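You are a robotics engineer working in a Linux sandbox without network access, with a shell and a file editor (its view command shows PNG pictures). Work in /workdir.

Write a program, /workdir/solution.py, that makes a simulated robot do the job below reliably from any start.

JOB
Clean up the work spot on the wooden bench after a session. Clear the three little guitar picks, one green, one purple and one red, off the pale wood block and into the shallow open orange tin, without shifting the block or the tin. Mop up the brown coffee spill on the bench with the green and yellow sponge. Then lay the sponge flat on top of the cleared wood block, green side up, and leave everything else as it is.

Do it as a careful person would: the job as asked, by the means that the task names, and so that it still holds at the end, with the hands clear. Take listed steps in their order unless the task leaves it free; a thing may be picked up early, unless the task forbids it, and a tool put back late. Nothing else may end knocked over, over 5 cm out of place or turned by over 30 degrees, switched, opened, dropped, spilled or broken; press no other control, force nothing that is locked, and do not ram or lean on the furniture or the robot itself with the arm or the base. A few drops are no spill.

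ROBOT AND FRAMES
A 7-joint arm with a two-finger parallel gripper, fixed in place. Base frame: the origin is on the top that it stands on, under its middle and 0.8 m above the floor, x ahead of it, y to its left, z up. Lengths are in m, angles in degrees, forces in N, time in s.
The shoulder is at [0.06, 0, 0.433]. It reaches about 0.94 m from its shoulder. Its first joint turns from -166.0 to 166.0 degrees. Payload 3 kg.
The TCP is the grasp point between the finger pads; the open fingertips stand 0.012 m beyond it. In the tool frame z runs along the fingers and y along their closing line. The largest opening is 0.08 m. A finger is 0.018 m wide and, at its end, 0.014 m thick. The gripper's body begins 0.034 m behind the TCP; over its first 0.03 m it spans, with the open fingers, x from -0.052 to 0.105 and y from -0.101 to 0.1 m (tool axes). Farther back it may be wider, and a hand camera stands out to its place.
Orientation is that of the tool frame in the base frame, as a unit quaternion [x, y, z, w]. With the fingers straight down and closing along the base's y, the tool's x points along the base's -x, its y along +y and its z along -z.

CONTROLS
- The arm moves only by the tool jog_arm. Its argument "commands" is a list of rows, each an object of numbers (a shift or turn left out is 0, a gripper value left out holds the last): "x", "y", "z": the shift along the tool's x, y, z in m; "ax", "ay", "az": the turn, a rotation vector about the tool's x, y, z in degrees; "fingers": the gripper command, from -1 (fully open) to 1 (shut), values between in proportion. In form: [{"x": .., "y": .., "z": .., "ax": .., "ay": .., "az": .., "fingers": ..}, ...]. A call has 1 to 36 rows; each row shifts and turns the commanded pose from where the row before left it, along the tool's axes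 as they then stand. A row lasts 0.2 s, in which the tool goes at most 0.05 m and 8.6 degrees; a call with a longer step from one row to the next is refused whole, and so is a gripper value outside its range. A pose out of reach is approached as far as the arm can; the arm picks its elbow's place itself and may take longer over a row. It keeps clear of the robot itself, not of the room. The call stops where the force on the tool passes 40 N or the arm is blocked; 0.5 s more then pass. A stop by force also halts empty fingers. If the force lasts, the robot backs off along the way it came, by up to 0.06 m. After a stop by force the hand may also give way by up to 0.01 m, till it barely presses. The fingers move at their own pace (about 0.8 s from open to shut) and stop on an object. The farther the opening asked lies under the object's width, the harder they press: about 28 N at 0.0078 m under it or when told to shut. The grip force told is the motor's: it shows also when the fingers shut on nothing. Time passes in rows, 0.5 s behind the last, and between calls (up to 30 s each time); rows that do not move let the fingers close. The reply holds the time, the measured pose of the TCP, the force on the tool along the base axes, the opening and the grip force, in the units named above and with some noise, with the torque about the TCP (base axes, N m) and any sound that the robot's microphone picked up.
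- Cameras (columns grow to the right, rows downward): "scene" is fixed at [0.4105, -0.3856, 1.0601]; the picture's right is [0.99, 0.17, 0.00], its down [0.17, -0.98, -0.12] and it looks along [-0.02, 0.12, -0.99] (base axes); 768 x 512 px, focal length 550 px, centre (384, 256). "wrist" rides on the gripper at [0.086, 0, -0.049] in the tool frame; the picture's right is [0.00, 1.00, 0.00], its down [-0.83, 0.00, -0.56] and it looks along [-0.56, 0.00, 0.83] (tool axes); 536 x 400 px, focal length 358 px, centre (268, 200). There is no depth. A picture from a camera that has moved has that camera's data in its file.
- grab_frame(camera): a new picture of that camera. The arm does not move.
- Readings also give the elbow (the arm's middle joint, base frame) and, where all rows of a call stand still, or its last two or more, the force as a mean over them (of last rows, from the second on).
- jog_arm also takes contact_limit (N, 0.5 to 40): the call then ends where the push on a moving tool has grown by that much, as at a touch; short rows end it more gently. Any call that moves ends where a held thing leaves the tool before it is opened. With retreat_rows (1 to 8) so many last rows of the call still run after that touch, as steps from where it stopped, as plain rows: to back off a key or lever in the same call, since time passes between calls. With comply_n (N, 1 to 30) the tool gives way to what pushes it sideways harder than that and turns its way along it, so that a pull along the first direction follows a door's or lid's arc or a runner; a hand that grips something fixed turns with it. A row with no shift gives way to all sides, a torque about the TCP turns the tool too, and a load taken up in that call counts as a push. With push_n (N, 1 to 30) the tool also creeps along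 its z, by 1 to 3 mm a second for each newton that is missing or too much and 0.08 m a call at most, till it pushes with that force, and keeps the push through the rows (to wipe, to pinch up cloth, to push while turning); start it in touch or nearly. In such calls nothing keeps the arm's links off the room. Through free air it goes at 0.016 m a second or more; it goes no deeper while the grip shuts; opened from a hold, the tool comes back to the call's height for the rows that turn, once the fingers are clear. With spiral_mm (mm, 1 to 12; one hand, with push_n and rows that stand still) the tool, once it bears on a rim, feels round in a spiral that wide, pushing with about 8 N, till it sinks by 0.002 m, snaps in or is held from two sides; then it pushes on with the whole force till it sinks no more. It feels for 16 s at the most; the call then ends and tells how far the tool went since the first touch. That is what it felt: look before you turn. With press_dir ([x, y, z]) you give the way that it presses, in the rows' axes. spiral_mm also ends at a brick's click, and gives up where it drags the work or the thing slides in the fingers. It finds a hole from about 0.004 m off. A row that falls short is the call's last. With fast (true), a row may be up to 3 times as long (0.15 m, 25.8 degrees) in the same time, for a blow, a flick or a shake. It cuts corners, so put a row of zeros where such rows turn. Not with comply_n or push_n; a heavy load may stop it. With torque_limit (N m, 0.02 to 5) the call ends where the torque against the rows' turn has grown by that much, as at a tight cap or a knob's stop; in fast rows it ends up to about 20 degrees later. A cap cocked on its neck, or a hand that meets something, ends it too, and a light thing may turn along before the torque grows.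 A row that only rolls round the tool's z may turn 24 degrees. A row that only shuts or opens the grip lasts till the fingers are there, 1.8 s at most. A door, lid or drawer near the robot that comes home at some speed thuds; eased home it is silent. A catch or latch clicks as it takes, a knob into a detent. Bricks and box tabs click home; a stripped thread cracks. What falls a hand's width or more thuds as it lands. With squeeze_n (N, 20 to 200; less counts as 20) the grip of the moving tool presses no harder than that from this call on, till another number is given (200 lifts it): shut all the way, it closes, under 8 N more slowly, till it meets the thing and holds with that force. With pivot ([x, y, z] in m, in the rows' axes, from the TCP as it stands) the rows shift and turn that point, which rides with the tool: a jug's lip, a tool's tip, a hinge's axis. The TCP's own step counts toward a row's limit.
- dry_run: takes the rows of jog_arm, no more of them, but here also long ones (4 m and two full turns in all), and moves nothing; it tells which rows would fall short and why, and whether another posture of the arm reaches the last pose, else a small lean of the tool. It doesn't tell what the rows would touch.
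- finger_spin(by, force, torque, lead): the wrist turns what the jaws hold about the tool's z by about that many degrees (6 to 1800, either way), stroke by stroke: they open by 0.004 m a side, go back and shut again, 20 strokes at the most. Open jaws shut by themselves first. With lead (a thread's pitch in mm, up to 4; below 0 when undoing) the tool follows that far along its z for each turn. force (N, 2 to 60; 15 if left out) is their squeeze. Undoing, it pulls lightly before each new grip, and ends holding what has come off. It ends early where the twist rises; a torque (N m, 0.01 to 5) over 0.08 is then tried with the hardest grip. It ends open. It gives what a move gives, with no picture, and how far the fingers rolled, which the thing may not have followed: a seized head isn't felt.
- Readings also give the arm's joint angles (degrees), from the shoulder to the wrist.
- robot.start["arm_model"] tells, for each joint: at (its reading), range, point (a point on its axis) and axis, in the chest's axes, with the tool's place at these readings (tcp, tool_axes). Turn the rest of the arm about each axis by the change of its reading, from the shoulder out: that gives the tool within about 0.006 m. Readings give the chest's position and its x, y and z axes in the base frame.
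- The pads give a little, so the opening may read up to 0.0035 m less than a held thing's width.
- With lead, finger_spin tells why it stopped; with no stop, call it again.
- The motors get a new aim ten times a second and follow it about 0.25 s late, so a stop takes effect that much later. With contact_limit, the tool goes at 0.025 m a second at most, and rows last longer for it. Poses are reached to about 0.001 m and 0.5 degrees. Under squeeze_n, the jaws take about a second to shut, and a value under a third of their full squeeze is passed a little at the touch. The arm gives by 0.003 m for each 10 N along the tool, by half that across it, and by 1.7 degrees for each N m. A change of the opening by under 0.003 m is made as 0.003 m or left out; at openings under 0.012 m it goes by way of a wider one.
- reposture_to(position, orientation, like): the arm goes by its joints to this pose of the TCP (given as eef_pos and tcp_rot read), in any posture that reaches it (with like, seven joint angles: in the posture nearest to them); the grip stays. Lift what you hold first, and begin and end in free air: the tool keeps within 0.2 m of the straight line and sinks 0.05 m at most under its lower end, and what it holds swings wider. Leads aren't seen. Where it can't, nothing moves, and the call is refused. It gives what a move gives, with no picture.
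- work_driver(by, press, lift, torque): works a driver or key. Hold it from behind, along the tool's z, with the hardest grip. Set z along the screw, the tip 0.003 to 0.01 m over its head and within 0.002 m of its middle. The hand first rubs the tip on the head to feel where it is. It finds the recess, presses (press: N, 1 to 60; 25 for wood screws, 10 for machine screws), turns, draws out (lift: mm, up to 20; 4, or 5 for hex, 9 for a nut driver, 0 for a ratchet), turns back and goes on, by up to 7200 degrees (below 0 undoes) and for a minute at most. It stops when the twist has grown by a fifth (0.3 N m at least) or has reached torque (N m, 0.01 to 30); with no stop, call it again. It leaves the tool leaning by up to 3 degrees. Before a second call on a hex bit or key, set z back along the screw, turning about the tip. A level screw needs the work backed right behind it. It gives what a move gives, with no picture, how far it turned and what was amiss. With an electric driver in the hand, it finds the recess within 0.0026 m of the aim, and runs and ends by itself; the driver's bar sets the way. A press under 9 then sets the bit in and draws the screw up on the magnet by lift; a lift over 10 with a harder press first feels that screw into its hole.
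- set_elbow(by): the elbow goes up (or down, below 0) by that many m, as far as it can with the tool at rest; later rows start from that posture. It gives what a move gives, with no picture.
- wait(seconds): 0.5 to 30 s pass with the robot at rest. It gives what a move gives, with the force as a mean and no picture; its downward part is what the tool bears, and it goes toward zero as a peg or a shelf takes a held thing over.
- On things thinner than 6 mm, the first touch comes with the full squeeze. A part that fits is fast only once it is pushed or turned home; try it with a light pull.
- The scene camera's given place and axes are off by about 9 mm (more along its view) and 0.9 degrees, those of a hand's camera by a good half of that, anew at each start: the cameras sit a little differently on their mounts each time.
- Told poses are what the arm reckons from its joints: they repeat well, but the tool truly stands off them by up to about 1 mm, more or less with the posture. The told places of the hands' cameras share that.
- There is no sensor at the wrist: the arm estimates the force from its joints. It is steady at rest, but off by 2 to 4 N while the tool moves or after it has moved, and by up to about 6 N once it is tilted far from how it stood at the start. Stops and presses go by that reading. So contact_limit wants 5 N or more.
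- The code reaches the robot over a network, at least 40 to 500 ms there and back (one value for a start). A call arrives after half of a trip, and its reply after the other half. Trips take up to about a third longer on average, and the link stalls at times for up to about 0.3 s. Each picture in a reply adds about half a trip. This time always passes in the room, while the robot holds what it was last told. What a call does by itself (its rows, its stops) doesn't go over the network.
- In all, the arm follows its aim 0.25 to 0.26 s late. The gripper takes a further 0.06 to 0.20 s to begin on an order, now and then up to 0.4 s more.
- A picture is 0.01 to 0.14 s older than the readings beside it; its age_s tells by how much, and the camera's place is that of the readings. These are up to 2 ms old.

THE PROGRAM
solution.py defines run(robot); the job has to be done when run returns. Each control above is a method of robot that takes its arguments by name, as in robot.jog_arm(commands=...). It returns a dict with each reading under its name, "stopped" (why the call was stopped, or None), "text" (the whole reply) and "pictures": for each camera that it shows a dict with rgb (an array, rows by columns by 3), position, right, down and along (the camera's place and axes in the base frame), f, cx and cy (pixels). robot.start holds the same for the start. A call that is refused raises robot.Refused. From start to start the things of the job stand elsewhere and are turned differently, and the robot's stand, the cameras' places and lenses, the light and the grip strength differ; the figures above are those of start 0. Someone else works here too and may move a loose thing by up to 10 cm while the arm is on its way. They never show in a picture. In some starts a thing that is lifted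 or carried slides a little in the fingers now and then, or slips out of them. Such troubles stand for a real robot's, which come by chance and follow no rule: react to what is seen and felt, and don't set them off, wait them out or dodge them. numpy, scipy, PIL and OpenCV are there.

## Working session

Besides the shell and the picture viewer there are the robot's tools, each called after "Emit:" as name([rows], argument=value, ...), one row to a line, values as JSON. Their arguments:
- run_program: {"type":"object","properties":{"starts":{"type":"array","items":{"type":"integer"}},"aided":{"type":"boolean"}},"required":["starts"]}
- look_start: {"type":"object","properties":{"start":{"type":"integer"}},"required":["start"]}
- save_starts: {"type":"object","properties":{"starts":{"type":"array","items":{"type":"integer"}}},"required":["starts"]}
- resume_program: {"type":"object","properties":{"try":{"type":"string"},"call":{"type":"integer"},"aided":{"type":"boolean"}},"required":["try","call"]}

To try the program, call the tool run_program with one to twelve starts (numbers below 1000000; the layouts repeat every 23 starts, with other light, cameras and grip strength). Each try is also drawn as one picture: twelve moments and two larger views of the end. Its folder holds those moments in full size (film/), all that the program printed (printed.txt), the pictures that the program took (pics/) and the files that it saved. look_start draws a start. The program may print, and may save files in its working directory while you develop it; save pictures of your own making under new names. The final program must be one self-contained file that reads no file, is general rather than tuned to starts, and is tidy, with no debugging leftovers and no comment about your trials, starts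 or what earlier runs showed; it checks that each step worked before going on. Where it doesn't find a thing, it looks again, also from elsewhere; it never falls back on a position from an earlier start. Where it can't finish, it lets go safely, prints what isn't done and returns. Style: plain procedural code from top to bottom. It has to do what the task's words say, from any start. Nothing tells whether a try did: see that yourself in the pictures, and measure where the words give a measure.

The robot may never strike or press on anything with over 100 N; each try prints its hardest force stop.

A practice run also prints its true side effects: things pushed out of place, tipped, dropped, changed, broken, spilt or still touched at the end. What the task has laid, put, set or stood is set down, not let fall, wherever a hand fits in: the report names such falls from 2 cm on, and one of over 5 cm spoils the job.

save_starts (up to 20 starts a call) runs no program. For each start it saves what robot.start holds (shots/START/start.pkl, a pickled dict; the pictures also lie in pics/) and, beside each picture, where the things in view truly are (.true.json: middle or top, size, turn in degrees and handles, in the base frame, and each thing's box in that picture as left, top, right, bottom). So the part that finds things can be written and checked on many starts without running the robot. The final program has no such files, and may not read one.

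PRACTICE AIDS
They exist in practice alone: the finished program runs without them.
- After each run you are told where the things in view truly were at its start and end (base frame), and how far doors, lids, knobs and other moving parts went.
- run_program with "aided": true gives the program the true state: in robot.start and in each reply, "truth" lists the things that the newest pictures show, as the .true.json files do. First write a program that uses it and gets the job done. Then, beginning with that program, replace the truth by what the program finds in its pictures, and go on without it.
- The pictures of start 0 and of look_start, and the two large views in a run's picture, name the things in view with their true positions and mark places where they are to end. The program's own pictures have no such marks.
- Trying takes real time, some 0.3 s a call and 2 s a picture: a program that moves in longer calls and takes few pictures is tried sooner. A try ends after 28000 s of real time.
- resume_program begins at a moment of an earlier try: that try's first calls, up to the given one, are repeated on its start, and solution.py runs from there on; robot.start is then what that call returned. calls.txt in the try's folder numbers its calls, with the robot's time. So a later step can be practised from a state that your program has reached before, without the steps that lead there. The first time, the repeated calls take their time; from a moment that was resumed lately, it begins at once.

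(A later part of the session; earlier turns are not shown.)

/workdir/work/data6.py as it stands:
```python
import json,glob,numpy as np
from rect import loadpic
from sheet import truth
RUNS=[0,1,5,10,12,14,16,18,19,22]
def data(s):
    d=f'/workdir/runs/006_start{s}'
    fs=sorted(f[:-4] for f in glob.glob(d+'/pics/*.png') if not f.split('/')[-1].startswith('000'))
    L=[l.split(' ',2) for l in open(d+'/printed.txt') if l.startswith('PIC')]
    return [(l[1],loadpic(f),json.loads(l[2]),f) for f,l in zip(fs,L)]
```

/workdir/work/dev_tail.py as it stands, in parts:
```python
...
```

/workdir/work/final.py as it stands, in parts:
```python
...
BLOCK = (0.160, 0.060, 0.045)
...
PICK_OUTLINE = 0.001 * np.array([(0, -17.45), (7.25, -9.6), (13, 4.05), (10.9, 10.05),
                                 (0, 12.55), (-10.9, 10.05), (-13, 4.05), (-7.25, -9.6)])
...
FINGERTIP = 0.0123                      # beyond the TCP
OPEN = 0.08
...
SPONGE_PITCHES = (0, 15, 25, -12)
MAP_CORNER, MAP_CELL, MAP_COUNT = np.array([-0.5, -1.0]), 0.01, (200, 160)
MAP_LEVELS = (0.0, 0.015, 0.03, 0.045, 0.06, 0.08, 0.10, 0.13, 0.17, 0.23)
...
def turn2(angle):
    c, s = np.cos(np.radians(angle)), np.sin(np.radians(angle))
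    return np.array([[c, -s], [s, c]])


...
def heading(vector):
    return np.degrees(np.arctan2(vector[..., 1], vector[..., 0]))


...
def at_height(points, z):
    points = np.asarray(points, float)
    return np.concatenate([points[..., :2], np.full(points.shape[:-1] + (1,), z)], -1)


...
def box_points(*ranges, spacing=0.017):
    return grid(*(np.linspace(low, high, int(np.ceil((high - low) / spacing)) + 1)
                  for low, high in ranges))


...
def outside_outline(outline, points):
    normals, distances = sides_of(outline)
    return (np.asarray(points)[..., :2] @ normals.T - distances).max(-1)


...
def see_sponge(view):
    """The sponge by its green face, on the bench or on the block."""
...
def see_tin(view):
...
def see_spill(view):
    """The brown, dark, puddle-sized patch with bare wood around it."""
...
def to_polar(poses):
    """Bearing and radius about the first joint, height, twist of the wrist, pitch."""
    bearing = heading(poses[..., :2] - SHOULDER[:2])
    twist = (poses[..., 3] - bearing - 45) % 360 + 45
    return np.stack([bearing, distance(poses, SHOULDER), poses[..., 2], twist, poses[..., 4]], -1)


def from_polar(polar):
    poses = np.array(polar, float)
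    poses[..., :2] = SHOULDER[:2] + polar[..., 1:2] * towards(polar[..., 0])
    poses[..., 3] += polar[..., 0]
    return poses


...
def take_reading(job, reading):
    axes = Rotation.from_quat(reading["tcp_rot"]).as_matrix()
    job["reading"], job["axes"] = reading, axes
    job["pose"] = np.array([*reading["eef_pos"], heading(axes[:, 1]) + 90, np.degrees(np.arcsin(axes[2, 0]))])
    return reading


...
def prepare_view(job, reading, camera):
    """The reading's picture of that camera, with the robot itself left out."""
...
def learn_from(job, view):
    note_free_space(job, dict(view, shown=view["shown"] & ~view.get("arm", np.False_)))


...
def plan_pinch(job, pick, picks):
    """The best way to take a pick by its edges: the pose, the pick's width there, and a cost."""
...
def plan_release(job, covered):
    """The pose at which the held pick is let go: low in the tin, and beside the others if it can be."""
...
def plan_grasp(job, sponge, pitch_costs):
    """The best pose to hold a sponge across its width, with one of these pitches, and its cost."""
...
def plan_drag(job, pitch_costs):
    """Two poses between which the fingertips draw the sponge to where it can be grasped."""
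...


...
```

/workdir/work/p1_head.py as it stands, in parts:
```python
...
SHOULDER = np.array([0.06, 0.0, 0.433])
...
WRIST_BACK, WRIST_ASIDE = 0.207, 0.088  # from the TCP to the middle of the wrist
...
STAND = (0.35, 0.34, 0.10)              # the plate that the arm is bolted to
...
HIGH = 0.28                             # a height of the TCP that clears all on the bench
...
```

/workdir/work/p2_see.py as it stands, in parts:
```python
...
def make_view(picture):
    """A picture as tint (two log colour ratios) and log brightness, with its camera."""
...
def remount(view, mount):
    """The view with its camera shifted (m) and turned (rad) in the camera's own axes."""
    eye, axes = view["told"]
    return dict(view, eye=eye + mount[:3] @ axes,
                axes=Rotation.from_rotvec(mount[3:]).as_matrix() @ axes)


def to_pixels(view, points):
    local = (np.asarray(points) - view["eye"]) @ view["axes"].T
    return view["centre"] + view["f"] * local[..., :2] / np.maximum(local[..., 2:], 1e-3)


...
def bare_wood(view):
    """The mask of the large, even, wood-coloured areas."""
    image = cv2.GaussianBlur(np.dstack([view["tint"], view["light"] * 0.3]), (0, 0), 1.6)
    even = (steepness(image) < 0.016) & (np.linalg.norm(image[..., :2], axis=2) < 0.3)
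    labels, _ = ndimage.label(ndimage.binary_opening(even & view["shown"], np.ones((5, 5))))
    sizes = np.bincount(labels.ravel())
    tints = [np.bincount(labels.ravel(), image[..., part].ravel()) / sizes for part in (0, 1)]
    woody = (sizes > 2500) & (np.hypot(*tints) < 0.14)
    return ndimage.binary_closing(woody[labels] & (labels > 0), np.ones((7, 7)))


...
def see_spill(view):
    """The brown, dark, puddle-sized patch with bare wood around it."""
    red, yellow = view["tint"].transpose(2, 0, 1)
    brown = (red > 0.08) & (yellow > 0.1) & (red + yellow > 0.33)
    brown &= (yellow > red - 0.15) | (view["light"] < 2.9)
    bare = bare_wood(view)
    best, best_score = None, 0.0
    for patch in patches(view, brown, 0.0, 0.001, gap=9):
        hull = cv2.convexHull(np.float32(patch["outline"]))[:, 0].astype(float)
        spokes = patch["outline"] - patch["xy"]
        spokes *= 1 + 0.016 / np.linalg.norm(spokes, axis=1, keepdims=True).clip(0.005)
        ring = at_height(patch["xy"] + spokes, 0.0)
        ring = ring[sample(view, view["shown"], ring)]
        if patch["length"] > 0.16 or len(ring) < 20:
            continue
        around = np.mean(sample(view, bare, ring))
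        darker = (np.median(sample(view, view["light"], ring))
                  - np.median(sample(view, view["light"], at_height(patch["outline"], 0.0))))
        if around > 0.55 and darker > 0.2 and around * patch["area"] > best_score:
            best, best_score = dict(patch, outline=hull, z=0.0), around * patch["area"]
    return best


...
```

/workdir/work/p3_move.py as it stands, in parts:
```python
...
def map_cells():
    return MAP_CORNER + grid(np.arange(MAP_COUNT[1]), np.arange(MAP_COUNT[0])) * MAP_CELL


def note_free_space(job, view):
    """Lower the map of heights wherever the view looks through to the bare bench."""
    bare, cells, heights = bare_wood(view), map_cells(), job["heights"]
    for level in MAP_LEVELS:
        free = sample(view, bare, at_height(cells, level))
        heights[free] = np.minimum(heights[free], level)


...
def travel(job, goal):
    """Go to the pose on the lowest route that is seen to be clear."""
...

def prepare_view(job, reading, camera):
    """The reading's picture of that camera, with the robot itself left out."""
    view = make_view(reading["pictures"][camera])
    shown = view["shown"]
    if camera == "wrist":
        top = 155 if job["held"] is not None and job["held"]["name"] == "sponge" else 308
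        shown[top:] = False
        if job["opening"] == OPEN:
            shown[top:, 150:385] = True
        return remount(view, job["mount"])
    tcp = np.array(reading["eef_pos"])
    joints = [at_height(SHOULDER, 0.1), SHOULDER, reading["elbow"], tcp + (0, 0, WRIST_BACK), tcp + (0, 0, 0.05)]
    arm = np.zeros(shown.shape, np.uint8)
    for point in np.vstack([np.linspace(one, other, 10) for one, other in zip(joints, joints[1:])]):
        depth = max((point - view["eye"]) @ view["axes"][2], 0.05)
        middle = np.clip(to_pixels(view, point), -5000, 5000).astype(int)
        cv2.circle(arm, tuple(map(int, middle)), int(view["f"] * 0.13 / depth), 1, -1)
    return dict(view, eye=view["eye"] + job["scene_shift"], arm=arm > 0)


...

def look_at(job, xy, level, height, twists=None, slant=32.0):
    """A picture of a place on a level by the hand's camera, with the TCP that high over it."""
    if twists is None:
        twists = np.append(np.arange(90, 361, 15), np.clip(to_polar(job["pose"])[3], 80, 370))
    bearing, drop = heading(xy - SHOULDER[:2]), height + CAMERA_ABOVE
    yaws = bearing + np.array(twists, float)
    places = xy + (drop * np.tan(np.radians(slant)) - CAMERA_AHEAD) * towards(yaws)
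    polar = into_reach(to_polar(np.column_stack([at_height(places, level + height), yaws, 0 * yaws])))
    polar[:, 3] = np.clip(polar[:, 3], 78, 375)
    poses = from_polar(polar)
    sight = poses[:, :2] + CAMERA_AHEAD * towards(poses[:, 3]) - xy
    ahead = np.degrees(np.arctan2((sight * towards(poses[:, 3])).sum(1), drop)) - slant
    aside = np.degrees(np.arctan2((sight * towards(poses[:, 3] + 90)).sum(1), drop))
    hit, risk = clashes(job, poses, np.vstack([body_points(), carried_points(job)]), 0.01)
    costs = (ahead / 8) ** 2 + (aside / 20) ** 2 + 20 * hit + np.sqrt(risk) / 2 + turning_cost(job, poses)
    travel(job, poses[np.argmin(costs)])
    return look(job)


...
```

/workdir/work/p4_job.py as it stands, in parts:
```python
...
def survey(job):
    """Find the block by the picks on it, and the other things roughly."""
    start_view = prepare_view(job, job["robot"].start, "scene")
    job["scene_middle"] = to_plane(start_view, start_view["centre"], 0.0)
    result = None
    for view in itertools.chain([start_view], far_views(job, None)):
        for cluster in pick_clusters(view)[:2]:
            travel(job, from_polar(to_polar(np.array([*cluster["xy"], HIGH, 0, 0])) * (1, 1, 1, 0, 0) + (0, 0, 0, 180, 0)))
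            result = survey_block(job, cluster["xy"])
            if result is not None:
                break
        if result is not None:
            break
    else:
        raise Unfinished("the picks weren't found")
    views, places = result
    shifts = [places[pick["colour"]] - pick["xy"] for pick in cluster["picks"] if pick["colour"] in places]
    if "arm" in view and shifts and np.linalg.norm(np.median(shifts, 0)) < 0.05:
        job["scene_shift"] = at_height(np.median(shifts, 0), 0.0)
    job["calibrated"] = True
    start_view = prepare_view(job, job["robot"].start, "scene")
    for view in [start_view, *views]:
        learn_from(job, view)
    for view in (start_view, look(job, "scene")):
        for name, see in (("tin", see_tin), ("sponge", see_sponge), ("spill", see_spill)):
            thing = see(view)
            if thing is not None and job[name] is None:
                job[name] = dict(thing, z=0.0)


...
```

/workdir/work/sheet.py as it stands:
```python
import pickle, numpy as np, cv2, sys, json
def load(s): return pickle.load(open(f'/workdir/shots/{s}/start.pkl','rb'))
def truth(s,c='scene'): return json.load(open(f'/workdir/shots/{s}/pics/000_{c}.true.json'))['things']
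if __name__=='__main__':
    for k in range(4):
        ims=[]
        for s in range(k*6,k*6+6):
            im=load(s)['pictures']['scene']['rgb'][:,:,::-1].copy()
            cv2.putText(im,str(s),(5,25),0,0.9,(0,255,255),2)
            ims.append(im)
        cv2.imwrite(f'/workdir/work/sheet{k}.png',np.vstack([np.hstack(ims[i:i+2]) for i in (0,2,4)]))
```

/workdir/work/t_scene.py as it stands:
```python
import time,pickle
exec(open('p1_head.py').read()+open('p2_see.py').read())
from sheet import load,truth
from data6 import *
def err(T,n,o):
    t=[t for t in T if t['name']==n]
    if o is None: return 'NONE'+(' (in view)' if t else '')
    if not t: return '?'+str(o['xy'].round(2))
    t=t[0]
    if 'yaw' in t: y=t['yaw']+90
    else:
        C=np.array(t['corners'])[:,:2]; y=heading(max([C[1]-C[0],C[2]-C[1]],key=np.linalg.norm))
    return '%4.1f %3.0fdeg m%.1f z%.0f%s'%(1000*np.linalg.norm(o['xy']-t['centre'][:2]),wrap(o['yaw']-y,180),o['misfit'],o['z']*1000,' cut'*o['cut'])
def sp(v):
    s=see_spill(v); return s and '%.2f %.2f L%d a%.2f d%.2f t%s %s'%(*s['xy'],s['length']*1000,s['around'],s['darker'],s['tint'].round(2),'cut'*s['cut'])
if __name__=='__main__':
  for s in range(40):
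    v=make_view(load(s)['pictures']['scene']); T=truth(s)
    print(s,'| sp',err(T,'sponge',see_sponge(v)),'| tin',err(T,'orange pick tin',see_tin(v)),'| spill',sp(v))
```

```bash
    # The way to any of these places stays on the bench.
    aims = [job[name]["xy"] for name in ("block", "tin", "spill")]
    for aim in aims + [(one + other) / 2 for one, other in itertools.combinations(aims, 2)]:
        way = towards(heading(aim - sponge["xy"]))
        inward = np.abs(way @ turn2(sponge["yaw"])) / (np.array(SPONGE[:2]) / 2 - 0.014)
        spot = sponge["xy"] + way / inward.max()
        for length in (0.05, 0.07, 0.09, 0.12):
            cost = plan_grasp(job, dict(sponge, xy=sponge["xy"] + way * (length - 0.015)), pitch_costs)[1]
            slide = np.array([[*sponge["xy"] + way * part, SPONGE_HOLD, sponge["yaw"], 0]
                              for part in np.linspace(0.01, length, 6)])
            hit, risk = clashes(job, slide, sponge_points(0), 0.012, ("sponge",))
            cost = min(cost, 12) + 50 * hit.any() + np.sqrt(risk.max()) + length / 0.05
            if cost > best_cost:
                continue
            starts = np.array([[*spot, SPONGE[2] + FINGERTIP - 0.005, yaw, pitch]
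                               for yaw in range(0, 360, 15) for pitch in (0, 15, 25, 35)])
            ends = starts + (*way * length, 0, 0, 0)
            costs = cost + starts[:, 4] / 25 + turning_cost(job, starts)
            costs += sum(rate_poses(job, poses, finger_points(0.012), ("sponge",), 0.02) / 2 for poses in (starts, ends))
            if costs.min() < best_cost:
                best, best_cost = (starts[np.argmin(costs)], ends[np.argmin(costs)]), costs.min()
    if best_cost > 50:
        raise Unfinished("the hand can't get at the sponge")
    return best


def drag_sponge(job, pitch_costs):
    start, end = plan_drag(job, pitch_costs)
    set_opening(job, 0.012)
    travel(job, raised(start, 0.045))
    move(job, [raised(start, 0.018)])
    touch_down(job, raised(start, 0.017), start[2] - 0.003, 0.003)
    move(job, [raised(end, job["pose"][2] - end[2])], step=0.008)
    rise(job, 0.04)
    set_opening(job, OPEN)
    job["sponge"]["xy"] = job["sponge"]["xy"] + end[:2] - start[:2]


def take_sponge(job, pitch_costs):
    """Grasp the sponge and lift it, first drawing it out if the hand can't get round it."""
    set_opening(job, OPEN)
    for _ in range(8):
        sponge = find(job, "sponge", see_sponge)
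        pose, cost = plan_grasp(job, sponge, pitch_costs)
        if np.isinf(cost):
            drag_sponge(job, pitch_costs)
            continue
        travel(job, raised(pose, 0.07))
        seen = see_sponge(look(job))
        if seen is None or distance(seen["xy"], sponge["xy"]) > 0.007 or abs(wrap(seen["yaw"] - sponge["yaw"], 180)) > 7:
            job["sponge"] = seen or sponge
            continue
        move(job, [raised(pose, 0.035)])
        if not touch_down(job, raised(pose, 0.034), pose[2], 0.005) or job["pose"][2] < pose[2] + 0.004:
            set_opening(job, SPONGE_SQUEEZED)
        if is_gripping(job):
            job["held"] = {"name": "sponge", "points": sponge_points(pose[4]), "from": pose}
            job["sponge"] = None
        else:
            set_opening(job, OPEN)
        rise(job, 0.035)
        if job["held"] is not None:
            return
        job["sponge"] = sponge
        set_opening(job, OPEN)
    raise Unfinished("the sponge can't be grasped")


def lost_sponge(job):
    """Whether the sponge has slipped out; then it is to be looked for under the hand."""
    if job["held"] is not None and is_gripping(job):
        return False
    job["held"] = None
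    if job["sponge"] is None:
        job["sponge"] = {"xy": job["pose"][:2].copy(), "yaw": job["pose"][3], "z": 0.0}
        rise(job, 0.05)
        set_opening(job, OPEN)
    return True


def set_sponge_down(job, pose):
    """Lower the sponge to the pose and let go if it comes to rest there; tells whether it did."""
    travel(job, raised(pose, 0.03))
    if lost_sponge(job):
        return False
    level = pose[2] - SPONGE_HOLD
    rests = touch_down(job, raised(pose, 0.029), level + FINGERTIP + 0.002, 0.004)
    rests = rests and job["pose"][2] < pose[2] + 0.018
    if rests:
        set_opening(job, OPEN)
        job["held"], job["sponge"] = None, {"xy": pose[:2], "yaw": pose[3], "z": level}
    rise(job, 0.04)
    return rests


def on_block(job):
    return dict(job["block"], z=BLOCK[2])


# ---------------------------------------------------------------- the spill

def plan_wipe(job, stain, pitch):
    """A loop of poses that rubs the sponge over all of the stain's points, and its cost."""
    parts = np.vstack([sponge_points(pitch), finger_points(SPONGE_SQUEEZED)])
    middle = (stain.min(0) + stain.max(0)) / 2
    shifts = grid(*[np.linspace(-0.024, 0.024, 5)] * 2)
    shifts = shifts[np.argsort(np.linalg.norm(shifts, axis=1), kind="stable")]
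    spokes, parts_of_way = towards(np.arange(0, 360, 30)), np.linspace(0, 1, 6)
    best, best_cost = None, np.inf
    for yaw in np.arange(0, 360, 15):
        def poses_at(places):
            return np.column_stack([places, np.tile((SPONGE_HOLD - 0.004, yaw, pitch), (len(places), 1))])

        free = np.isfinite(rate_poses(job, poses_at(middle + shifts), parts, ("sponge",)))
        if not free.any():
            continue
        home, frame = middle + shifts[np.argmax(free)], {"xy": middle, "yaw": yaw}
        local = in_frame(frame, stain)
        rim = local[(local @ spokes.T).argmax(0)]
        ends = from_frame(frame, rim - np.clip(rim, (-0.028, -0.016), (0.028, 0.016)) + 0.008 * spokes)
        rays = home + (ends - home)[:, None] * parts_of_way[:, None]
        costs = rate_poses(job, poses_at(rays.reshape(-1, 2)), parts, ("sponge",), 0.0).reshape(rays.shape[:2])
        last = np.cumprod(np.isfinite(costs), 1).sum(1) - 1
        loop = rays[np.arange(len(rays)), last]
        rubs = sum(outside({"xy": place, "yaw": yaw}, SPONGE, stain) < -0.006 for place in loop)
        path = poses_at(np.vstack([home, loop]))
        cost = 150 * np.mean(1 - np.minimum(rubs, 3) / 3) + costs[np.arange(len(rays)), last].mean() / 2
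        cost += turning_cost(job, path[0]) / 2
        if cost < best_cost:
            best, best_cost = path, cost
    return best, best_cost


def wipe(job, path):
    home, loop = path[0], list(path[1:])
    travel(job, raised(home, 0.035))
    if lost_sponge(job):
        return
    touch_down(job, raised(home, 0.034), FINGERTIP + 0.004, 0.004)
    for _ in range(3):
        if not is_gripping(job):
            break
        poses = [raised(pose, job["pose"][2] - pose[2]) for pose in loop * 2 + [home]]
        down = [float(value) for value in np.array([0, 0, -1]) @ tool_axes(home)]
        follow(job, poses, step=0.014, push_n=6, press_dir=down)
    move(job, [raised(home, 0.035)], step=0.02)


def remaining_stain(job):
    """The points of the spill's place that are still stained; the sponge hides half of each view."""
    spill, stain = job["spill"], []
    for slant in (9.0, 22.0):
        stain.append(see_stain(look_at(job, spill["xy"], 0.0, 0.17, slant=slant), spill))
    return np.vstack(stain)


def mop_spill(job):
    spill = find(job, "spill", see_spill)
    stain = box_points(*zip(spill["outline"].min(0), spill["outline"].max(0)), spacing=0.004)
    stain = stain[outside_outline(spill["outline"], stain) < 0.002]
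    for _ in range(5):
        if job["held"] is None:
            costs = {pitch: plan_wipe(job, stain, pitch)[1] + abs(pitch) / 12 for pitch in SPONGE_PITCHES
                     if np.isfinite(plan_grasp(job, on_block(job), {pitch: 0})[1])}
            if np.isinf(min(costs.values(), default=np.inf)):
                raise Unfinished("the sponge can't be brought to the spill")
            take_sponge(job, {pitch: cost for pitch, cost in costs.items() if cost < min(costs.values()) + 3})
        path, _ = plan_wipe(job, stain, job["held"]["from"][4])
        if path is None:
            raise Unfinished("the sponge can't be brought to the spill")
        job["rest"] = raised(path[0], 0.004)
        wipe(job, path)
        if lost_sponge(job):
            continue
        stain = remaining_stain(job)
        lost_sponge(job)
        if len(stain) < 12:
            return
    raise Unfinished("a stain is left")


# ---------------------------------------------------------------- the sponge on the block

def block_is_still_there(job, pose):
    """Check the block's edges in the strips of two views that the held sponge leaves free."""
    block, twist = job["block"], to_polar(pose)[3]
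    frame = {"xy": block["xy"], "yaw": pose[3]}
    views = [look_at(job, from_frame(frame, spot), BLOCK[2], 0.14, twists=[twist], slant=15.0)
             for spot in ((-0.06, 0.04), (0.06, -0.04))]
    here, anywhere = (fit_box(views, block, BLOCK, reach, 6) for reach in (0.008, 0.06))
    return here["score"] > max(2.5, anywhere["score"] - 0.5)


def lay_sponge(job):
    block_is_fresh = False
    for _ in range(7):
        if job["held"] is None:
            sponge = find(job, "sponge", see_sponge)
            along, across = np.abs(in_frame(job["block"], sponge["xy"]))
            askew = abs(wrap(sponge["yaw"] - job["block"]["yaw"], 180))
            if sponge["z"] > BLOCK[2] / 2 and along < 0.025 and across < 0.008 and askew < 12:
                return
            if sponge["z"] < BLOCK[2] / 2:
                find_block(job)
                block_is_fresh = True
            take_sponge(job, {pitch: abs(pitch) / 12 for pitch in SPONGE_PITCHES
                              if np.isfinite(plan_grasp(job, on_block(job), {pitch: 0})[1])})
        pose, cost = plan_grasp(job, on_block(job), {job["held"]["from"][4]: 0})
        laid = (np.isfinite(cost) and (block_is_fresh or block_is_still_there(job, pose))
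                and set_sponge_down(job, pose))
        if not laid and not lost_sponge(job):
            set_sponge_down(job, np.append(job["rest"][:4], job["held"]["from"][4]))
    raise Unfinished("the sponge doesn't stay on the block")


# ---------------------------------------------------------------- the job

def last_check(job):
    check_tin(job)
    if max(job["in_tin"], job["delivered"]) < len(PICK_COLOURS):
        raise Unfinished("a pick is missing from the tin")


def let_go(job):
    """Put back whatever is held, and raise the open hand."""
    if job["held"] is not None and is_gripping(job):
        pose = job["held"]["from"]
        travel(job, raised(pose, 0.03))
        touch_down(job, raised(pose, 0.029), pose[2] - 0.004, 0.004)
        set_opening(job, min(OPEN, job["opening"] + 0.04))
    job["held"] = None
    rise(job, max(0.0, 0.06 - job["pose"][2]))
    rise(job, max(0.0, 0.2 - job["pose"][2]))


def run(robot):
    job = {"robot": robot, "opening": OPEN, "held": None, "calibrated": False,
           "mount": np.zeros(6), "scene_shift": np.zeros(3),
           "heights": np.full(MAP_COUNT[0] * MAP_COUNT[1], MAP_LEVELS[-1]),
           "block": None, "tin": None, "sponge": None, "spill": None,
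           "in_tin": 0, "delivered": 0, "failed": []}
    take_reading(job, robot.start)
    steps = [(survey, "finding the things"), (clear_picks, "putting the picks into the tin"),
             (mop_spill, "mopping up the spill"), (lay_sponge, "laying the sponge on the block"),
             (last_check, "the last check")]
    try:
        while steps:
            steps[0][0](job)
            steps.pop(0)
        print("Done: the picks are in the tin, the spill is mopped up and the sponge lies on the block.")
    except (Unfinished, robot.Refused) as trouble:
        print(f"Stopped, as {trouble}. Not done: " + "; ".join(name for _, name in steps) + ".")
    try:
        let_go(job)
    except (Unfinished, robot.Refused) as trouble:
        print(f"The hand couldn't be drawn back, as {trouble}.")
E
sed -i 's/^import re$/import itertools\nimport re/' p1_head.py
cat > dev_tail.py <<'E'


# ---- dev only
import time as _t, json as _j, pickle as _pk, traceback as _tb
_L=open('log.txt','w'); _T0=_t.process_time()
def _s(v,d=0):
    if isinstance(v,dict):
        if 'robot' in v: return 'job'
        if 'light' in v: return 'view'
        return '{'+','.join('%s:%s'%(k,_s(x,d+1)) for k,x in v.items() if k not in('view','outline','border','tint','pixel','points','picks','whole','area'))+'}'
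    if isinstance(v,np.ndarray): return str(np.round(v,4).tolist()).replace(' ','') if v.size<8 else 'arr%s'%(v.shape,)
    if isinstance(v,(list,tuple)): return '['+','.join(_s(x,d+1) for x in v[:5])+']'
    if isinstance(v,(float,np.floating)): return '%.4g'%v
    if callable(v): return v.__name__
    return str(v)
def _log(*a): _L.write(' '.join(map(str,a))+'\n'); _L.flush()
def _wrap(n):
    f=globals()[n]
    def g(*a,**k):
        t=_t.process_time()
        if n in _ENTER: _log('>>',n)
        r=f(*a,**k)
        _log('  =',n,_s([x for x in a if not(isinstance(x,dict) and('robot' in x or 'light' in x))]) if n in _ARGS else '','->',_s(r),'(%.1fs)'%(_t.process_time()-t)); return r
    g.__name__=n; globals()[n]=g
_ENTER='survey clear_picks take_pick put_pick mop_spill take_sponge drag_sponge wipe lay_sponge find_block search_picks last_check let_go set_sponge_down'.split()
_ARGS='plan_grasp plan_wipe'.split()
for _n in _ENTER+'plan_wipe plan_release plan_drag fit_mount fit_box see_tin see_sponge see_spill see_stain see_tin_contents loose_picks picks_on_block_level pick_clusters block_is_still_there'.split(): _wrap(_n)
_pp=plan_pinch
def plan_pinch(job,pick,picks):
    r=_pp(job,pick,picks); _log('  = pinch',pick['colour'],_s(r),'skew %.0f'%abs(wrap(r[0][3]+90-pick['yaw'],180))); return r
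_pg=plan_grasp
def plan_grasp(job,s,pc):
    r=_pg(job,s,pc)
    if s is job['sponge']: _log('  = grasp',_s(pc),_s(r))
    return r
class _R:
    def __init__(s,r): s._r=r; s.start=r.start; s.Refused=r.Refused; s.n=0
    def __getattr__(s,n):
        f=getattr(s._r,n)
        def g(**k):
            r=f(**k); s.n+=1
            ax=Rotation.from_quat(r['tcp_rot']).as_matrix()
            _log('#%d'%s.n,n[:4],k.get('camera') or len(k.get('commands',[])),''.join(' '+x[:4] for x in k if x not in('commands','camera')),'t%.1f'%r['time'],r['eef_pos'],'y%.0f p%.0f'%(heading(ax[:,1])+90,np.degrees(np.arcsin(ax[2,0]))),'F',r['force'],'op',r['opening'],'g',r['gripper_force'],'q',[round(x) for x in r['joint angles']],(r['stopped'] or '')[:70], 'SHORT' if 'short' in r['text'] else '', [l for l in r['text'].split('\n') if 'sound' in l or 'heard' in l] or '')
            if 'truth' in r and n=='grab_frame': _log('      TRUE',[(t['name'][:6],t['centre'],t.get('yaw')) for t in r['truth'] if t['name'] in('guitar pick','sponge','orange pick tin','wood block')])
            return r
        return g
_run=run; _JOB={}
_tr=take_reading
def take_reading(job,r):
    _JOB['job']=job; return _tr(job,r)
def run(robot):
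    try: _run(_R(robot))
    except Exception: _log(_tb.format_exc()); print(_tb.format_exc()[-600:])
    j=_JOB['job']; print('t',j['reading']['time'],'cpu %.0f'%(_t.process_time()-_T0))
    _pk.dump({k:({a:b for a,b in v.items() if a!='view'} if isinstance(v,dict) else v) for k,v in j.items() if k not in('robot','reading')},open('job.pkl','wb'))
E
cat > build.sh <<'E'
#!/bin/bash
cd /workdir/work
cat p1_head.py p2_see.py p3_move.py p4_job.py > final.py
if [ "$1" = final ]; then cp final.py ../solution.py; else cat final.py dev_tail.py > ../solution.py; fi
python3 -m py_compile ../solution.py && wc -l final.py
E
chmod +x build.sh; ./build.sh; head -c 300 p2_see.py; python3 t_scene.py | grep -E "NONE|None|[0-9]{3}\.[0-9] "
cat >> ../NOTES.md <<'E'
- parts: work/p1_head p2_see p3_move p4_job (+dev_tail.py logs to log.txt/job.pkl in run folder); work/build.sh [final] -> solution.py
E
```

```text
1334 final.py

# ---------------------------------------------------------------- plane geometry

def turn2(angle):
    c, s = np.cos(np.radians(angle)), np.sin(np.radians(angle))
    return np.array([[c, -s], [s, c]])


def towards(angle):
    return np.stack([np.cos(np.radians(angle)), np.sin(np.radians(angle))Traceback (most recent call last):
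  File "/workdir/work/t_scene.py", line 19, in <module>
    print(s,'| sp',err(T,'sponge',see_sponge(v)),'| tin',err(T,'orange pick tin',see_tin(v)),'| spill',sp(v))
                                                                                                       ~~^^^
  File "/workdir/work/t_scene.py", line 15, in sp
    s=see_spill(v); return s and '%.2f %.2f L%d a%.2f d%.2f t%s %s'%(*s['xy'],s['length']*1000,s['around'],s['darker'],s['tint'].round(2),'cut'*s['cut'])
                                                                                               ~^^^^^^^^^^
KeyError: 'around'
```

```bash
cd /workdir/work && sed -i "s/ a%.2f d%.2f t%s/ t%s/; s/s\['around'\],s\['darker'\],//" t_scene.py && python3 t_scene.py | grep -E "NONE|None|[0-9]{3}\.[0-9] "; wc -l p*.py
cat > t_plan.py <<'E'
import sys,time
exec(open('final.py').read())
from sheet import load,truth
def fake(s):
    st=load(s); T=truth(s)+truth(s,'wrist')+(truth(s+23) if s+23<40 else [])
    g=lambda n:[t for t in T if t['name']==n]
    job={"robot":None,"opening":OPEN,"held":None,"calibrated":True,"mount":np.zeros(6),"scene_shift":np.zeros(3),"heights":np.full(MAP_COUNT[0]*MAP_COUNT[1],MAP_LEVELS[-1]),"block":None,"tin":None,"sponge":None,"spill":None,"in_tin":0,"delivered":0,"failed":[]}
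    take_reading(job,st)
    b=g('wood block')[0]; job['block']={'xy':np.array(b['centre'][:2]),'yaw':b['yaw'],'z':0.}
    if g('orange pick tin'): t=g('orange pick tin')[0]; job['tin']={'xy':np.array(t['centre'][:2]),'yaw':t['yaw']+90,'z':0.}
    t=g('sponge')[0]; C=np.array(t['corners'])[:,:2]; job['sponge']={'xy':np.array(t['centre'][:2]),'yaw':heading(max([C[1]-C[0],C[2]-C[1]],key=np.linalg.norm)),'z':0.}
    picks=[{'xy':np.array(x['centre'][:2])+turn2(x['yaw'])@[0,0.00245],'yaw':x['yaw'],'z':BLOCK[2],'misfit':.2,'colour':str(i)} for i,x in enumerate(g('guitar pick')[:3])]
    for k in (s,s+23):
        if k>=40: continue
        job['scene_shift']=np.zeros(3); v=prepare_view(job,load(k),'scene')
        o=see_tin(v); n='tin'
        if o is None or job['tin'] is None: o=see_sponge(v); n='sponge'
        job['scene_shift']=at_height(job[n]['xy']-o['xy'],0); v=prepare_view(job,load(k),'scene'); learn_from(job,v)
        job['spill']=job['spill'] or see_spill(v)
    return job,picks
def P(p): q=to_polar(p); return 'r%.3f z%.3f tw%.0f p%.0f'%tuple(q[1:])
if __name__=='__main__':
  for s in map(int,sys.argv[1:]) if sys.argv[1:] else range(23):
    job,picks=fake(s); t0=time.time(); job['pose']=from_polar(np.array([0,.4,.2,200,0.]))
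    o='%2d '%s+' '.join('%.1f'%plan_pinch(job,p,picks)[2] for p in picks)
    if job['tin']:
        job['held']={'name':'pick','points':at_height(PICK_OUTLINE,FINGERTIP)}; job['opening']=.021
        try: o+=' | rel '+P(plan_release(job,[]))
        except Unfinished as e: o+=' | '+str(e)
        job['held']=None
    t1=time.time()
    spill=job['spill']; stain=box_points(*zip(spill["outline"].min(0), spill["outline"].max(0)), spacing=0.004); stain = stain[outside_outline(spill["outline"], stain) < 0.002]
    W={p:plan_wipe(job,stain,p) for p in SPONGE_PITCHES}
    o+=' | wipe '+' '.join('%.1f'%w[1] for w in W.values())+' lay '+''.join('y' if np.isfinite(plan_grasp(job,on_block(job),{p:0})[1]) else 'n' for p in SPONGE_PITCHES)
    c={p:w[1]+abs(p)/12 for p,w in W.items()}; c={p:x for p,x in c.items() if x<min(c.values())+3}
    g=plan_grasp(job,job['sponge'],c)
    if np.isfinite(g[1]): o+=' | grasp '+P(g[0])+' %.1f'%g[1]+' W '+P(W[int(g[0][4])][0][0])
    elif job['tin']:
        try: d=plan_drag(job,c); o+=' | drag '+P(d[0])+' -> '+P(d[1])
        except Unfinished as e: o+=' | '+str(e)
    print(o,'%.0f+%.0fs'%(t1-t0,time.time()-t1),flush=True)
E
python3 t_plan.py
```

```text
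4 | sp NONE (in view) | tin 18.6  -0deg m0.4 z0 | spill 0.31 -0.04 L83 t[0.44 0.47] 
16 | sp 12.9   1deg m0.4 z0 | tin NONE (in view) | spill 0.18 -0.24 L82 t[0.53 0.86] 
17 | sp 10.7   0deg m0.3 z0 | tin NONE (in view) | spill 0.39 0.05 L80 t[0.38 0.74] 
20 | sp 14.2   1deg m0.3 z0 | tin NONE | spill 0.31 -0.06 L81 t[0.4  0.56] 
29 | sp 14.2   0deg m0.5 z0 | tin NONE (in view) | spill 0.29 -0.04 L84 t[0.49 0.63] 
   49 p1_head.py
  387 p2_see.py
  338 p3_move.py
  560 p4_job.py
 1334 total
 0 0.3 0.4 0.4 | rel r0.315 z0.018 tw176 p0 | wipe 0.6 1.0 1.2 0.5 lay yyyy | drag r0.783 z0.039 tw296 p15 -> r0.733 z0.039 tw297 p15 1+6s
 1 0.5 1.2 0.7 | rel r0.361 z0.018 tw261 p0 | wipe 3.7 0.1 0.1 0.4 lay yyyy | grasp r0.665 z0.024 tw167 p15 1.5 W r0.248 z0.020 tw162 p15 1+3s
 2 2.3 2.4 0.7 | rel r0.514 z0.018 tw189 p0 | wipe 0.2 0.3 0.3 0.2 lay yyyy | drag r0.791 z0.039 tw301 p15 -> r0.722 z0.039 tw302 p15 1+6s
 3 0.3 2.4 0.3 | rel r0.301 z0.018 tw352 p0 | wipe 0.0 0.0 0.0 0.1 lay yyyy | grasp r0.672 z0.024 tw235 p0 4.5 W r0.356 z0.020 tw196 p0 0+4s
 4 0.4 3.2 1.3 | rel r0.350 z0.018 tw224 p0 | wipe 8.9 5.0 6.3 6.9 lay yyyy | grasp r0.597 z0.024 tw198 p15 21.2 W r0.249 z0.020 tw239 p15 1+2sTraceback (most recent call last):
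  File "/workdir/work/t_plan.py", line 36, in <module>
    g=plan_grasp(job,job['sponge'],c)
  File "<string>", line 1071, in plan_grasp
  File "<string>", line 561, in rate_poses
  File "<string>", line 483, in reachable
  File "<string>", line 456, in to_polar
ValueError: operands could not be broadcast together with shapes (0,) (2,) 
```

```bash
cd /workdir/work && python3 - <<'E'
exec(open('t_plan.py').read().split("if __name__")[0])
job,picks=fake(5)
print({k:(job[k]['xy'],job[k]['yaw']) for k in ('tin','block','sponge','spill')},job['spill']['length'])
spill=job['spill']; print(spill['outline'][:5], cv2.contourArea(np.float32(spill['outline']*1000),True))
E
```

```text
{'tin': (array([0.21, 0.18]), -59.0), 'block': (array([0.325, 0.508]), 45.0), 'sponge': (array([0.413, 0.39 ]), np.float64(-31.73351915341628)), 'spill': (array([0.20097829, 0.17379388]), 28.991485595703125)} 0.10407176971435547
[[0.14992553 0.19351731]
 [0.15145788 0.16725305]
 [0.16961102 0.13711539]
 [0.19509195 0.11827117]
 [0.19782662 0.1176275 ]] 8743.273633799981
```

```bash
cd /workdir/work && python3 - <<'E'
s=open('p2_see.py').read()
s=s.replace('''        if patch["length"] > 0.16 or len(ring) < 20:
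            continue
''','''        if patch["length"] > 0.13 or len(ring) < 20 or patch["tint"][1] < patch["tint"][0] - 0.26:
            continue
''')
open('p2_see.py','w').write(s)
E
./build.sh; python3 t_scene.py | cut -d'|' -f1,4 | awk '{printf "%s  ", $0; if (NR%2==0) print ""}'; python3 t_plan.py 5 6 7 8 9 10 11 12 13 14 15 16 17 18 19 20 21 22
```

```text
1334 final.py
0 | spill 0.27 -0.32 L85 t[0.44 0.81]   1 | spill 0.31 -0.05 L83 t[0.42 0.67]   
2 | spill 0.61 -0.03 L84 t[0.47 0.25]   3 | spill 0.32 0.24 L80 t[0.33 0.73]   
4 | spill 0.31 -0.04 L83 t[0.44 0.47]   5 | spill 0.31 0.25 L82 t[0.37 0.7 ]   
6 | spill 0.32 -0.04 L85 t[0.49 0.56]   7 | spill 0.60 -0.06 L85 t[0.44 0.89]   
8 | spill 0.35 -0.10 L86 t[0.49 0.74]   9 | spill 0.36 -0.09 L83 t[0.46 0.71]   
10 | spill 0.26 0.33 L85 t[0.38 0.86]   11 | spill 0.29 0.15 L82 t[0.39 0.77]   
12 | spill 0.31 -0.25 L79 t[0.37 0.82]   13 | spill 0.31 -0.06 L84 t[0.44 0.52]   
14 | spill 0.30 -0.05 L76 t[0.35 0.54]   15 | spill 0.62 -0.05 L85 t[0.49 0.94]   
16 | spill 0.18 -0.24 L82 t[0.53 0.86]   17 | spill 0.39 0.05 L80 t[0.38 0.74]   
18 | spill 0.25 -0.03 L75 t[0.35 0.53]   19 | spill 0.31 -0.07 L81 t[0.34 0.48]   
20 | spill 0.31 -0.06 L81 t[0.4  0.56]   21 | spill 0.31 -0.03 L88 t[0.47 0.48]   
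22 | spill 0.49 -0.04 L80 t[0.39 0.5 ]   23 | spill 0.26 -0.29 L85 t[0.45 0.89]   
24 | spill 0.28 -0.04 L82 t[0.43 0.55]   25 | spill 0.61 -0.03 L83 t[0.53 0.89]   
26 | spill 0.32 0.24 L80 t[0.37 0.81]   27 | spill 0.30 -0.05 L81 t[0.5  0.58]   
28 | spill 0.31 0.24 L78 t[0.32 0.67]   29 | spill 0.29 -0.04 L84 t[0.49 0.63]   
30 | spill 0.60 -0.05 L85 t[0.48 0.89]   31 | spill 0.35 -0.10 L88 t[0.42 0.84]   
32 | spill 0.36 -0.09 L82 t[0.5  0.93]   33 | spill 0.24 0.32 L83 t[0.4  0.87]   
34 | spill 0.28 0.14 L81 t[0.37 0.79]   35 | spill 0.32 -0.26 L77 t[0.38 0.86]   
36 | spill 0.32 -0.06 L85 t[0.44 0.49]   37 | spill 0.29 -0.05 L80 t[0.35 0.44]   
38 | spill 0.62 -0.05 L80 t[0.51 1.  ]   39 | spill 0.17 -0.25 L86 t[0.43 0.9 ]   
 5 7.5 7.6 2.5 | rel r0.232 z0.021 tw312 p-12 | wipe 0.4 1.7 1.1 0.2 lay yyyy | grasp r0.526 z0.024 tw280 p0 0.8 W r0.357 z0.020 tw286 p0 0+3s
 6 0.4 0.4 1.5 | rel r0.366 z0.018 tw331 p0 | wipe 1.8 0.1 0.1 0.4 lay yyyy | grasp r0.457 z0.024 tw198 p15 1.4 W r0.252 z0.020 tw162 p15 0+2s
 7 0.4 0.4 0.4 | rel r0.611 z0.018 tw197 p0 | wipe 0.4 1.2 1.0 2.1 lay yyyy | drag r0.798 z0.039 tw332 p15 -> r0.708 z0.039 tw333 p15 1+6s
 8 0.4 0.4 0.2 | rel r0.510 z0.018 tw252 p0 | wipe 0.3 0.3 0.6 0.5 lay yyyy | grasp r0.487 z0.024 tw274 p0 0.7 W r0.313 z0.020 tw125 p0 1+3s
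 9 0.6 2.5 0.5 | rel r0.395 z0.018 tw180 p0 | wipe 0.1 0.1 0.1 0.4 lay yyyy | grasp r0.643 z0.024 tw237 p0 0.3 W r0.313 z0.020 tw198 p0 1+3s
10 0.6 0.8 2.1 | rel r0.451 z0.018 tw223 p0 | wipe 0.0 0.0 0.0 0.0 lay yyyn | drag r0.270 z0.039 tw298 p0 -> r0.321 z0.039 tw308 p0 1+4s
11 0.2 0.5 1.5 | rel r0.359 z0.018 tw206 p0 | wipe 0.1 0.0 0.0 0.2 lay yyyy | grasp r0.621 z0.024 tw171 p0 0.3 W r0.260 z0.020 tw148 p0 0+2s
12 1.7 0.9 0.6 | rel r0.563 z0.018 tw225 p0 | wipe 0.0 0.0 0.0 0.1 lay yyyy | grasp r0.224 z0.024 tw365 p-12 1.9 W r0.362 z0.020 tw224 p-12 0+4s
13 0.3 0.3 0.9 | rel r0.333 z0.018 tw179 p0 | wipe 8.4 5.8 6.3 7.2 lay yyyy | grasp r0.492 z0.024 tw244 p25 21.2 W r0.250 z0.020 tw191 p25 0+2s
14 3.7 2.3 0.4 | rel r0.380 z0.018 tw215 p0 | wipe 0.4 0.0 0.0 0.2 lay yyyy | grasp r0.743 z0.024 tw120 p0 9.3 W r0.247 z0.020 tw162 p0 0+2s
15 0.7 2.4 0.6 | rel r0.392 z0.018 tw140 p0 | wipe 0.3 0.7 0.3 0.3 lay yyyy | drag r0.784 z0.039 tw296 p15 -> r0.734 z0.039 tw296 p15 0+6s
16 0.4 2.4 0.5 | rel r0.321 z0.018 tw129 p0 | wipe 0.2 0.3 0.3 0.5 lay yyyy | grasp r0.769 z0.024 tw201 p0 0.2 W r0.273 z0.020 tw201 p0 0+2s
17 1.6 5.0 6.2 | rel r0.591 z0.023 tw128 p25 | wipe 8.1 8.4 8.5 8.4 lay yyyn | grasp r0.223 z0.024 tw170 p15 25.8 W r0.345 z0.020 tw157 p15 0+3s
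18 0.6 2.4 0.4 | rel r0.283 z0.021 tw362 p-12 | wipe inf 37.6 7.0 0.4 lay yyyy | grasp r0.551 z0.024 tw201 p-12 3.4 W r0.214 z0.020 tw376 p-12 0+1s
19 0.4 2.4 2.8 | rel r0.250 z0.018 tw282 p0 | wipe 3.3 0.0 0.0 0.2 lay yyyy | grasp r0.652 z0.024 tw258 p15 3.0 W r0.248 z0.020 tw192 p15 0+2s
20 7.3 6.7 7.2 | wipe 9.0 8.1 8.0 8.0 lay yyyy | grasp r0.361 z0.024 tw277 p0 21.7 W r0.246 z0.020 tw342 p0 0+2s
21 0.4 2.4 1.1 | rel r0.418 z0.018 tw223 p0 | wipe 5.1 5.1 4.9 3.0 lay yyyy | grasp r0.651 z0.024 tw159 p-12 8.1 W r0.251 z0.020 tw84 p-12 1+2s
22 2.5 2.9 1.2 | rel r0.568 z0.018 tw225 p0 | wipe 0.0 0.1 0.1 0.0 lay yyyy | drag r0.841 z0.039 tw372 p35 -> r0.724 z0.039 tw374 p35 0+4s
```

Emit:
run_program(starts=[8,22], aided=true)

```text
start 8: the program ran to its end; ended at 6 s after 3 calls; force stops 0; side effects: none; picture: runs/007_start8/film.png
truly, at the start (base frame, m): guitar pick middle [0.526, 0.078, 0.046], turned 0.0 degrees; orange pick tin middle [0.544, 0.181, 0.01], turned 0.0 degrees; guitar pick middle [0.576, 0.078, 0.046], turned 0.0 degrees; guitar pick middle [0.636, 0.093, 0.046], turned 145.0 degrees; sponge middle [0.54, -0.085, 0.016]; wood block middle [0.576, 0.08, 0.023], turned 0.0 degrees
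truly, at the end (base frame, m): guitar pick middle [0.526, 0.078, 0.046], turned 0.0 degrees; orange pick tin middle [0.544, 0.181, 0.01], turned 0.0 degrees; guitar pick middle [0.576, 0.078, 0.046], turned 0.0 degrees; guitar pick middle [0.636, 0.093, 0.046], turned 145.0 degrees; sponge middle [0.54, -0.085, 0.016]; wood block middle [0.576, 0.08, 0.023], turned 0.0 degrees; backup drive erase key middle [0.535, 0.282, 0.053], slid to -0.0 (shut 0.0, open 0.002); backup drive copy key middle [0.465, 0.282, 0.053], slid to -0.0 (shut 0.0, open 0.002); egg shaker middle [0.766, 0.1, 0.02], turned 30.0 degrees; backup drive middle [0.5, 0.34, 0.025], turned 0.0 degrees; rechargeable cell middle [0.231, 0.111, 0.006], turned 0.0 degrees; metronome release switch middle [0.856, 0.179, 0.036], turned to -7.0 degrees (shut -7.0, open 7.0); metronome pendulum middle [0.856, 0.21, 0.047], turned to -0.0 degrees (shut -32.0, open 32.0); metronome middle [0.856, 0.243, 0.11], turned 0.0 degrees; cell tester test key middle [0.154, 0.134, 0.031], slid to -0.0 (shut 0.0, open 0.002); cell tester middle [0.136, 0.15, 0.014], turned 0.0 degrees
truly, parts that move: backup drive erase key slides from 0 (shut) to 2 (open) mm: -0 at the start, -0 to -0 on the way, -0 at the end; backup drive copy key slides from 0 (shut) to 2 (open) mm: -0 at the start, -0 to -0 on the way, -0 at the end; cell tester test key slides from 0 (shut) to 2 (open) mm: -0 at the start, -0 to -0 on the way, -0 at the end; metronome release switch turns from -7 (shut) to 7 (open) degrees: -7 at the start, -7 to -7 on the way, -7 at the end; metronome pendulum turns from -32 (shut) to 32 (open) degrees: -0 at the start, -0 to -0 on the way, -0 at the end
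ob, cluster["xy"])
  File "solution.py", line 821, in survey_block
    views.append(look_at(job, xy, BLOCK[2], height, twists=[twist]))
                 ~~~~~~~^^^^^^^^^^^^^^^^^^^^^^^^^^^^^^^^^^^^^^^^^^^
  File "solution.py", line 731, in look_at
    return look(job)
  File "solution.py", line 708, in look
    reading = take_reading(job, job["robot"].grab_frame(camera=camera))
                                ~~~~~~~~~~~~~~~~~~~~~~~^^^^^^^^^^^^^^^
  File "solution.py", line 1376, in g
    ax=Rotation.from_quat(r['tcp_rot']).as_matrix()
                          ~^^^^^^^^^^^
KeyError: 'tcp_rot'

t 5.6 cpu 1

start 22: the program ran to its end; ended at 5 s after 3 calls; force stops 0; side effects: none; picture: runs/007_start22/film.png
truly, at the start (base frame, m): guitar pick middle [0.58, 0.104, 0.046], turned -29.0 degrees; orange pick tin middle [0.622, -0.031, 0.01], turned 43.0 degrees; guitar pick middle [0.6, 0.089, 0.046], turned 0.0 degrees; guitar pick middle [0.643, 0.078, 0.046], turned 128.0 degrees; sponge middle [0.92, 0.054, 0.016]; wood block middle [0.6, 0.091, 0.023], turned 0.0 degrees; rechargeable cell middle [0.363, 0.122, 0.006], turned 0.0 degrees; rechargeable cell middle [0.327, 0.122, 0.006], turned 0.0 degrees
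truly, at the end (base frame, m): guitar pick middle [0.58, 0.104, 0.046], turned -29.0 degrees; orange pick tin middle [0.622, -0.031, 0.01], turned 43.0 degrees; guitar pick middle [0.6, 0.089, 0.046], turned 0.0 degrees; guitar pick middle [0.643, 0.078, 0.046], turned 128.0 degrees; sponge middle [0.92, 0.054, 0.016]; wood block middle [0.6, 0.091, 0.023], turned 0.0 degrees; rechargeable cell middle [0.363, 0.122, 0.006], turned 0.0 degrees; backup drive copy key middle [0.615, 0.332, 0.053], slid to -0.0 (shut 0.0, open 0.002); egg shaker middle [0.79, 0.111, 0.02], turned 30.0 degrees; rechargeable cell middle [0.327, 0.122, 0.006], turned 0.0 degrees; backup drive erase key middle [0.685, 0.332, 0.053], slid to -0.0 (shut 0.0, open 0.002); rechargeable cell middle [0.291, 0.122, 0.006], turned 0.0 degrees; metronome tempo weight middle [0.88, 0.216, 0.14], slid to 0.04 (shut 0.0, open 0.075); backup drive middle [0.65, 0.39, 0.025], turned 0.0 degrees; rechargeable cell middle [0.255, 0.122, 0.006], turned 0.0 degrees; metronome release switch middle [0.88, 0.19, 0.036], turned to -7.0 degrees (shut -7.0, open 7.0)
truly, parts that move: backup drive copy key slides from 0 (shut) to 2 (open) mm: -0 at the start, -0 to -0 on the way, -0 at the end; metronome tempo weight slides from 0 (shut) to 75 (open) mm: 40 at the start, 40 to 40 on the way, 40 at the end; backup drive erase key slides from 0 (shut) to 2 (open) mm: -0 at the start, -0 to -0 on the way, -0 at the end; metronome release switch turns from -7 (shut) to 7 (open) degrees: -7 at the start, -7 to -7 on the way, -7 at the end; metronome pendulum turns from -32 (shut) to 32 (open) degrees: -0 at the start, -0 to -0 on the way, -0 at the end
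ob, cluster["xy"])
  File "solution.py", line 821, in survey_block
    views.append(look_at(job, xy, BLOCK[2], height, twists=[twist]))
                 ~~~~~~~^^^^^^^^^^^^^^^^^^^^^^^^^^^^^^^^^^^^^^^^^^^
  File "solution.py", line 731, in look_at
    return look(job)
  File "solution.py", line 708, in look
    reading = take_reading(job, job["robot"].grab_frame(camera=camera))
                                ~~~~~~~~~~~~~~~~~~~~~~~^^^^^^^^^^^^^^^
  File "solution.py", line 1376, in g
    ax=Rotation.from_quat(r['tcp_rot']).as_matrix()
                          ~^^^^^^^^^^^
KeyError: 'tcp_rot'

t 5.2 cpu 1
```

```bash
cd /workdir/work && python3 - <<'E'
s=open('p3_move.py').read()
a=s.index('def prepare_view'); b=s.index('def look_at')
s=s[:a]+'''def wrist_view(job, picture):
    """The view of the hand's camera, without the fingers and what they hold."""
    view = make_view(picture)
    top = 155 if job["held"] is not None and job["held"]["name"] == "sponge" else 308
    view["shown"][top:] = False
    if job["opening"] == OPEN:
        view["shown"][top:, 150:385] = True
    return remount(view, job["mount"])


def scene_view(job, picture, reading):
    """The view of the fixed camera, with a generous mask of the arm."""
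    view, tcp = make_view(picture), np.array(reading["eef_pos"])
    joints = [at_height(SHOULDER, STAND[2]), SHOULDER, reading["elbow"], tcp + (0, 0, WRIST_BACK), tcp + (0, 0, 0.05)]
    arm = np.zeros(view["shown"].shape, np.uint8)
    for point in np.vstack([np.linspace(one, other, 10) for one, other in zip(joints, joints[1:])]):
        depth = max((point - view["eye"]) @ view["axes"][2], 0.05)
        middle = np.clip(to_pixels(view, point), -5000, 5000).astype(int)
        cv2.circle(arm, tuple(map(int, middle)), int(view["f"] * 0.13 / depth), 1, -1)
    return dict(view, eye=view["eye"] + job["scene_shift"], arm=arm > 0)


def look(job, camera="wrist"):
    picture = job["robot"].grab_frame(camera=camera)["pictures"][camera]
    view = wrist_view(job, picture) if camera == "wrist" else scene_view(job, picture, job["reading"])
    if job["calibrated"]:
        note_free_space(job, view)
    return view


'''+s[b:]
s=s.replace('''    bare, cells, heights = bare_wood(view), map_cells(), job["heights"]
''','''    bare = bare_wood(dict(view, shown=view["shown"] & ~view.get("arm", np.False_)))
    cells, heights = map_cells(), job["heights"]
''')
open('p3_move.py','w').write(s)
s=open('p4_job.py').read()
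s=s.replace('''    start_view = prepare_view(job, job["robot"].start, "scene")
    job["scene_middle"]''','''    start = job["robot"].start
    start_view = scene_view(job, start["pictures"]["scene"], start)
    job["scene_middle"]''')
s=s.replace('prepare_view(job, job["robot"].start, "scene")','scene_view(job, start["pictures"]["scene"], start)').replace('learn_from','note_free_space')
s=s.replace('''            travel(job, from_polar(to_polar(np.array([*cluster["xy"], HIGH, 0, 0])) * (1, 1, 1, 0, 0) + (0, 0, 0, 180, 0)))
''','''            travel(job, np.array([*cluster["xy"], HIGH, heading(cluster["xy"] - SHOULDER[:2]) + 180, 0]))
''')
open('p4_job.py','w').write(s)
s=open('p2_see.py').read()
s=s.replace('''    """The mask of the large, even, wood-coloured areas."""''','''    """The mask of the large, even areas of bench or floor."""''')
s=s.replace('''    woody = (sizes > 2500) & (np.hypot(*tints) < 0.14)
''','''    woody = (sizes > 2500) & (np.hypot(*tints) < 0.14) | (sizes > 20000)
''')
open('p2_see.py','w').write(s)
s=open('dev_tail.py').read()
s=s.replace('''            ax=Rotation''','''            if n=='grab_frame':
                _log('#%d'%s.n,'PIC',k['camera'],[(t['name'][:6],t['centre'],t.get('yaw')) for t in r.get('truth',[]) if t['name'] in('guitar pick','sponge','orange pick tin','wood block')]); return r
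            ax=Rotation''')
s='\n'.join(l for l in s.split('\n') if "'      TRUE'" not in l)
open('dev_tail.py','w').write(s)
s=open('t_plan.py').read()
s=s.replace("prepare_view(job,load(k),'scene')","scene_view(job,load(k)['pictures']['scene'],load(k))").replace('learn_from','note_free_space')
open('t_plan.py','w').write(s)
E
./build.sh
```

```text
1334 final.py
```

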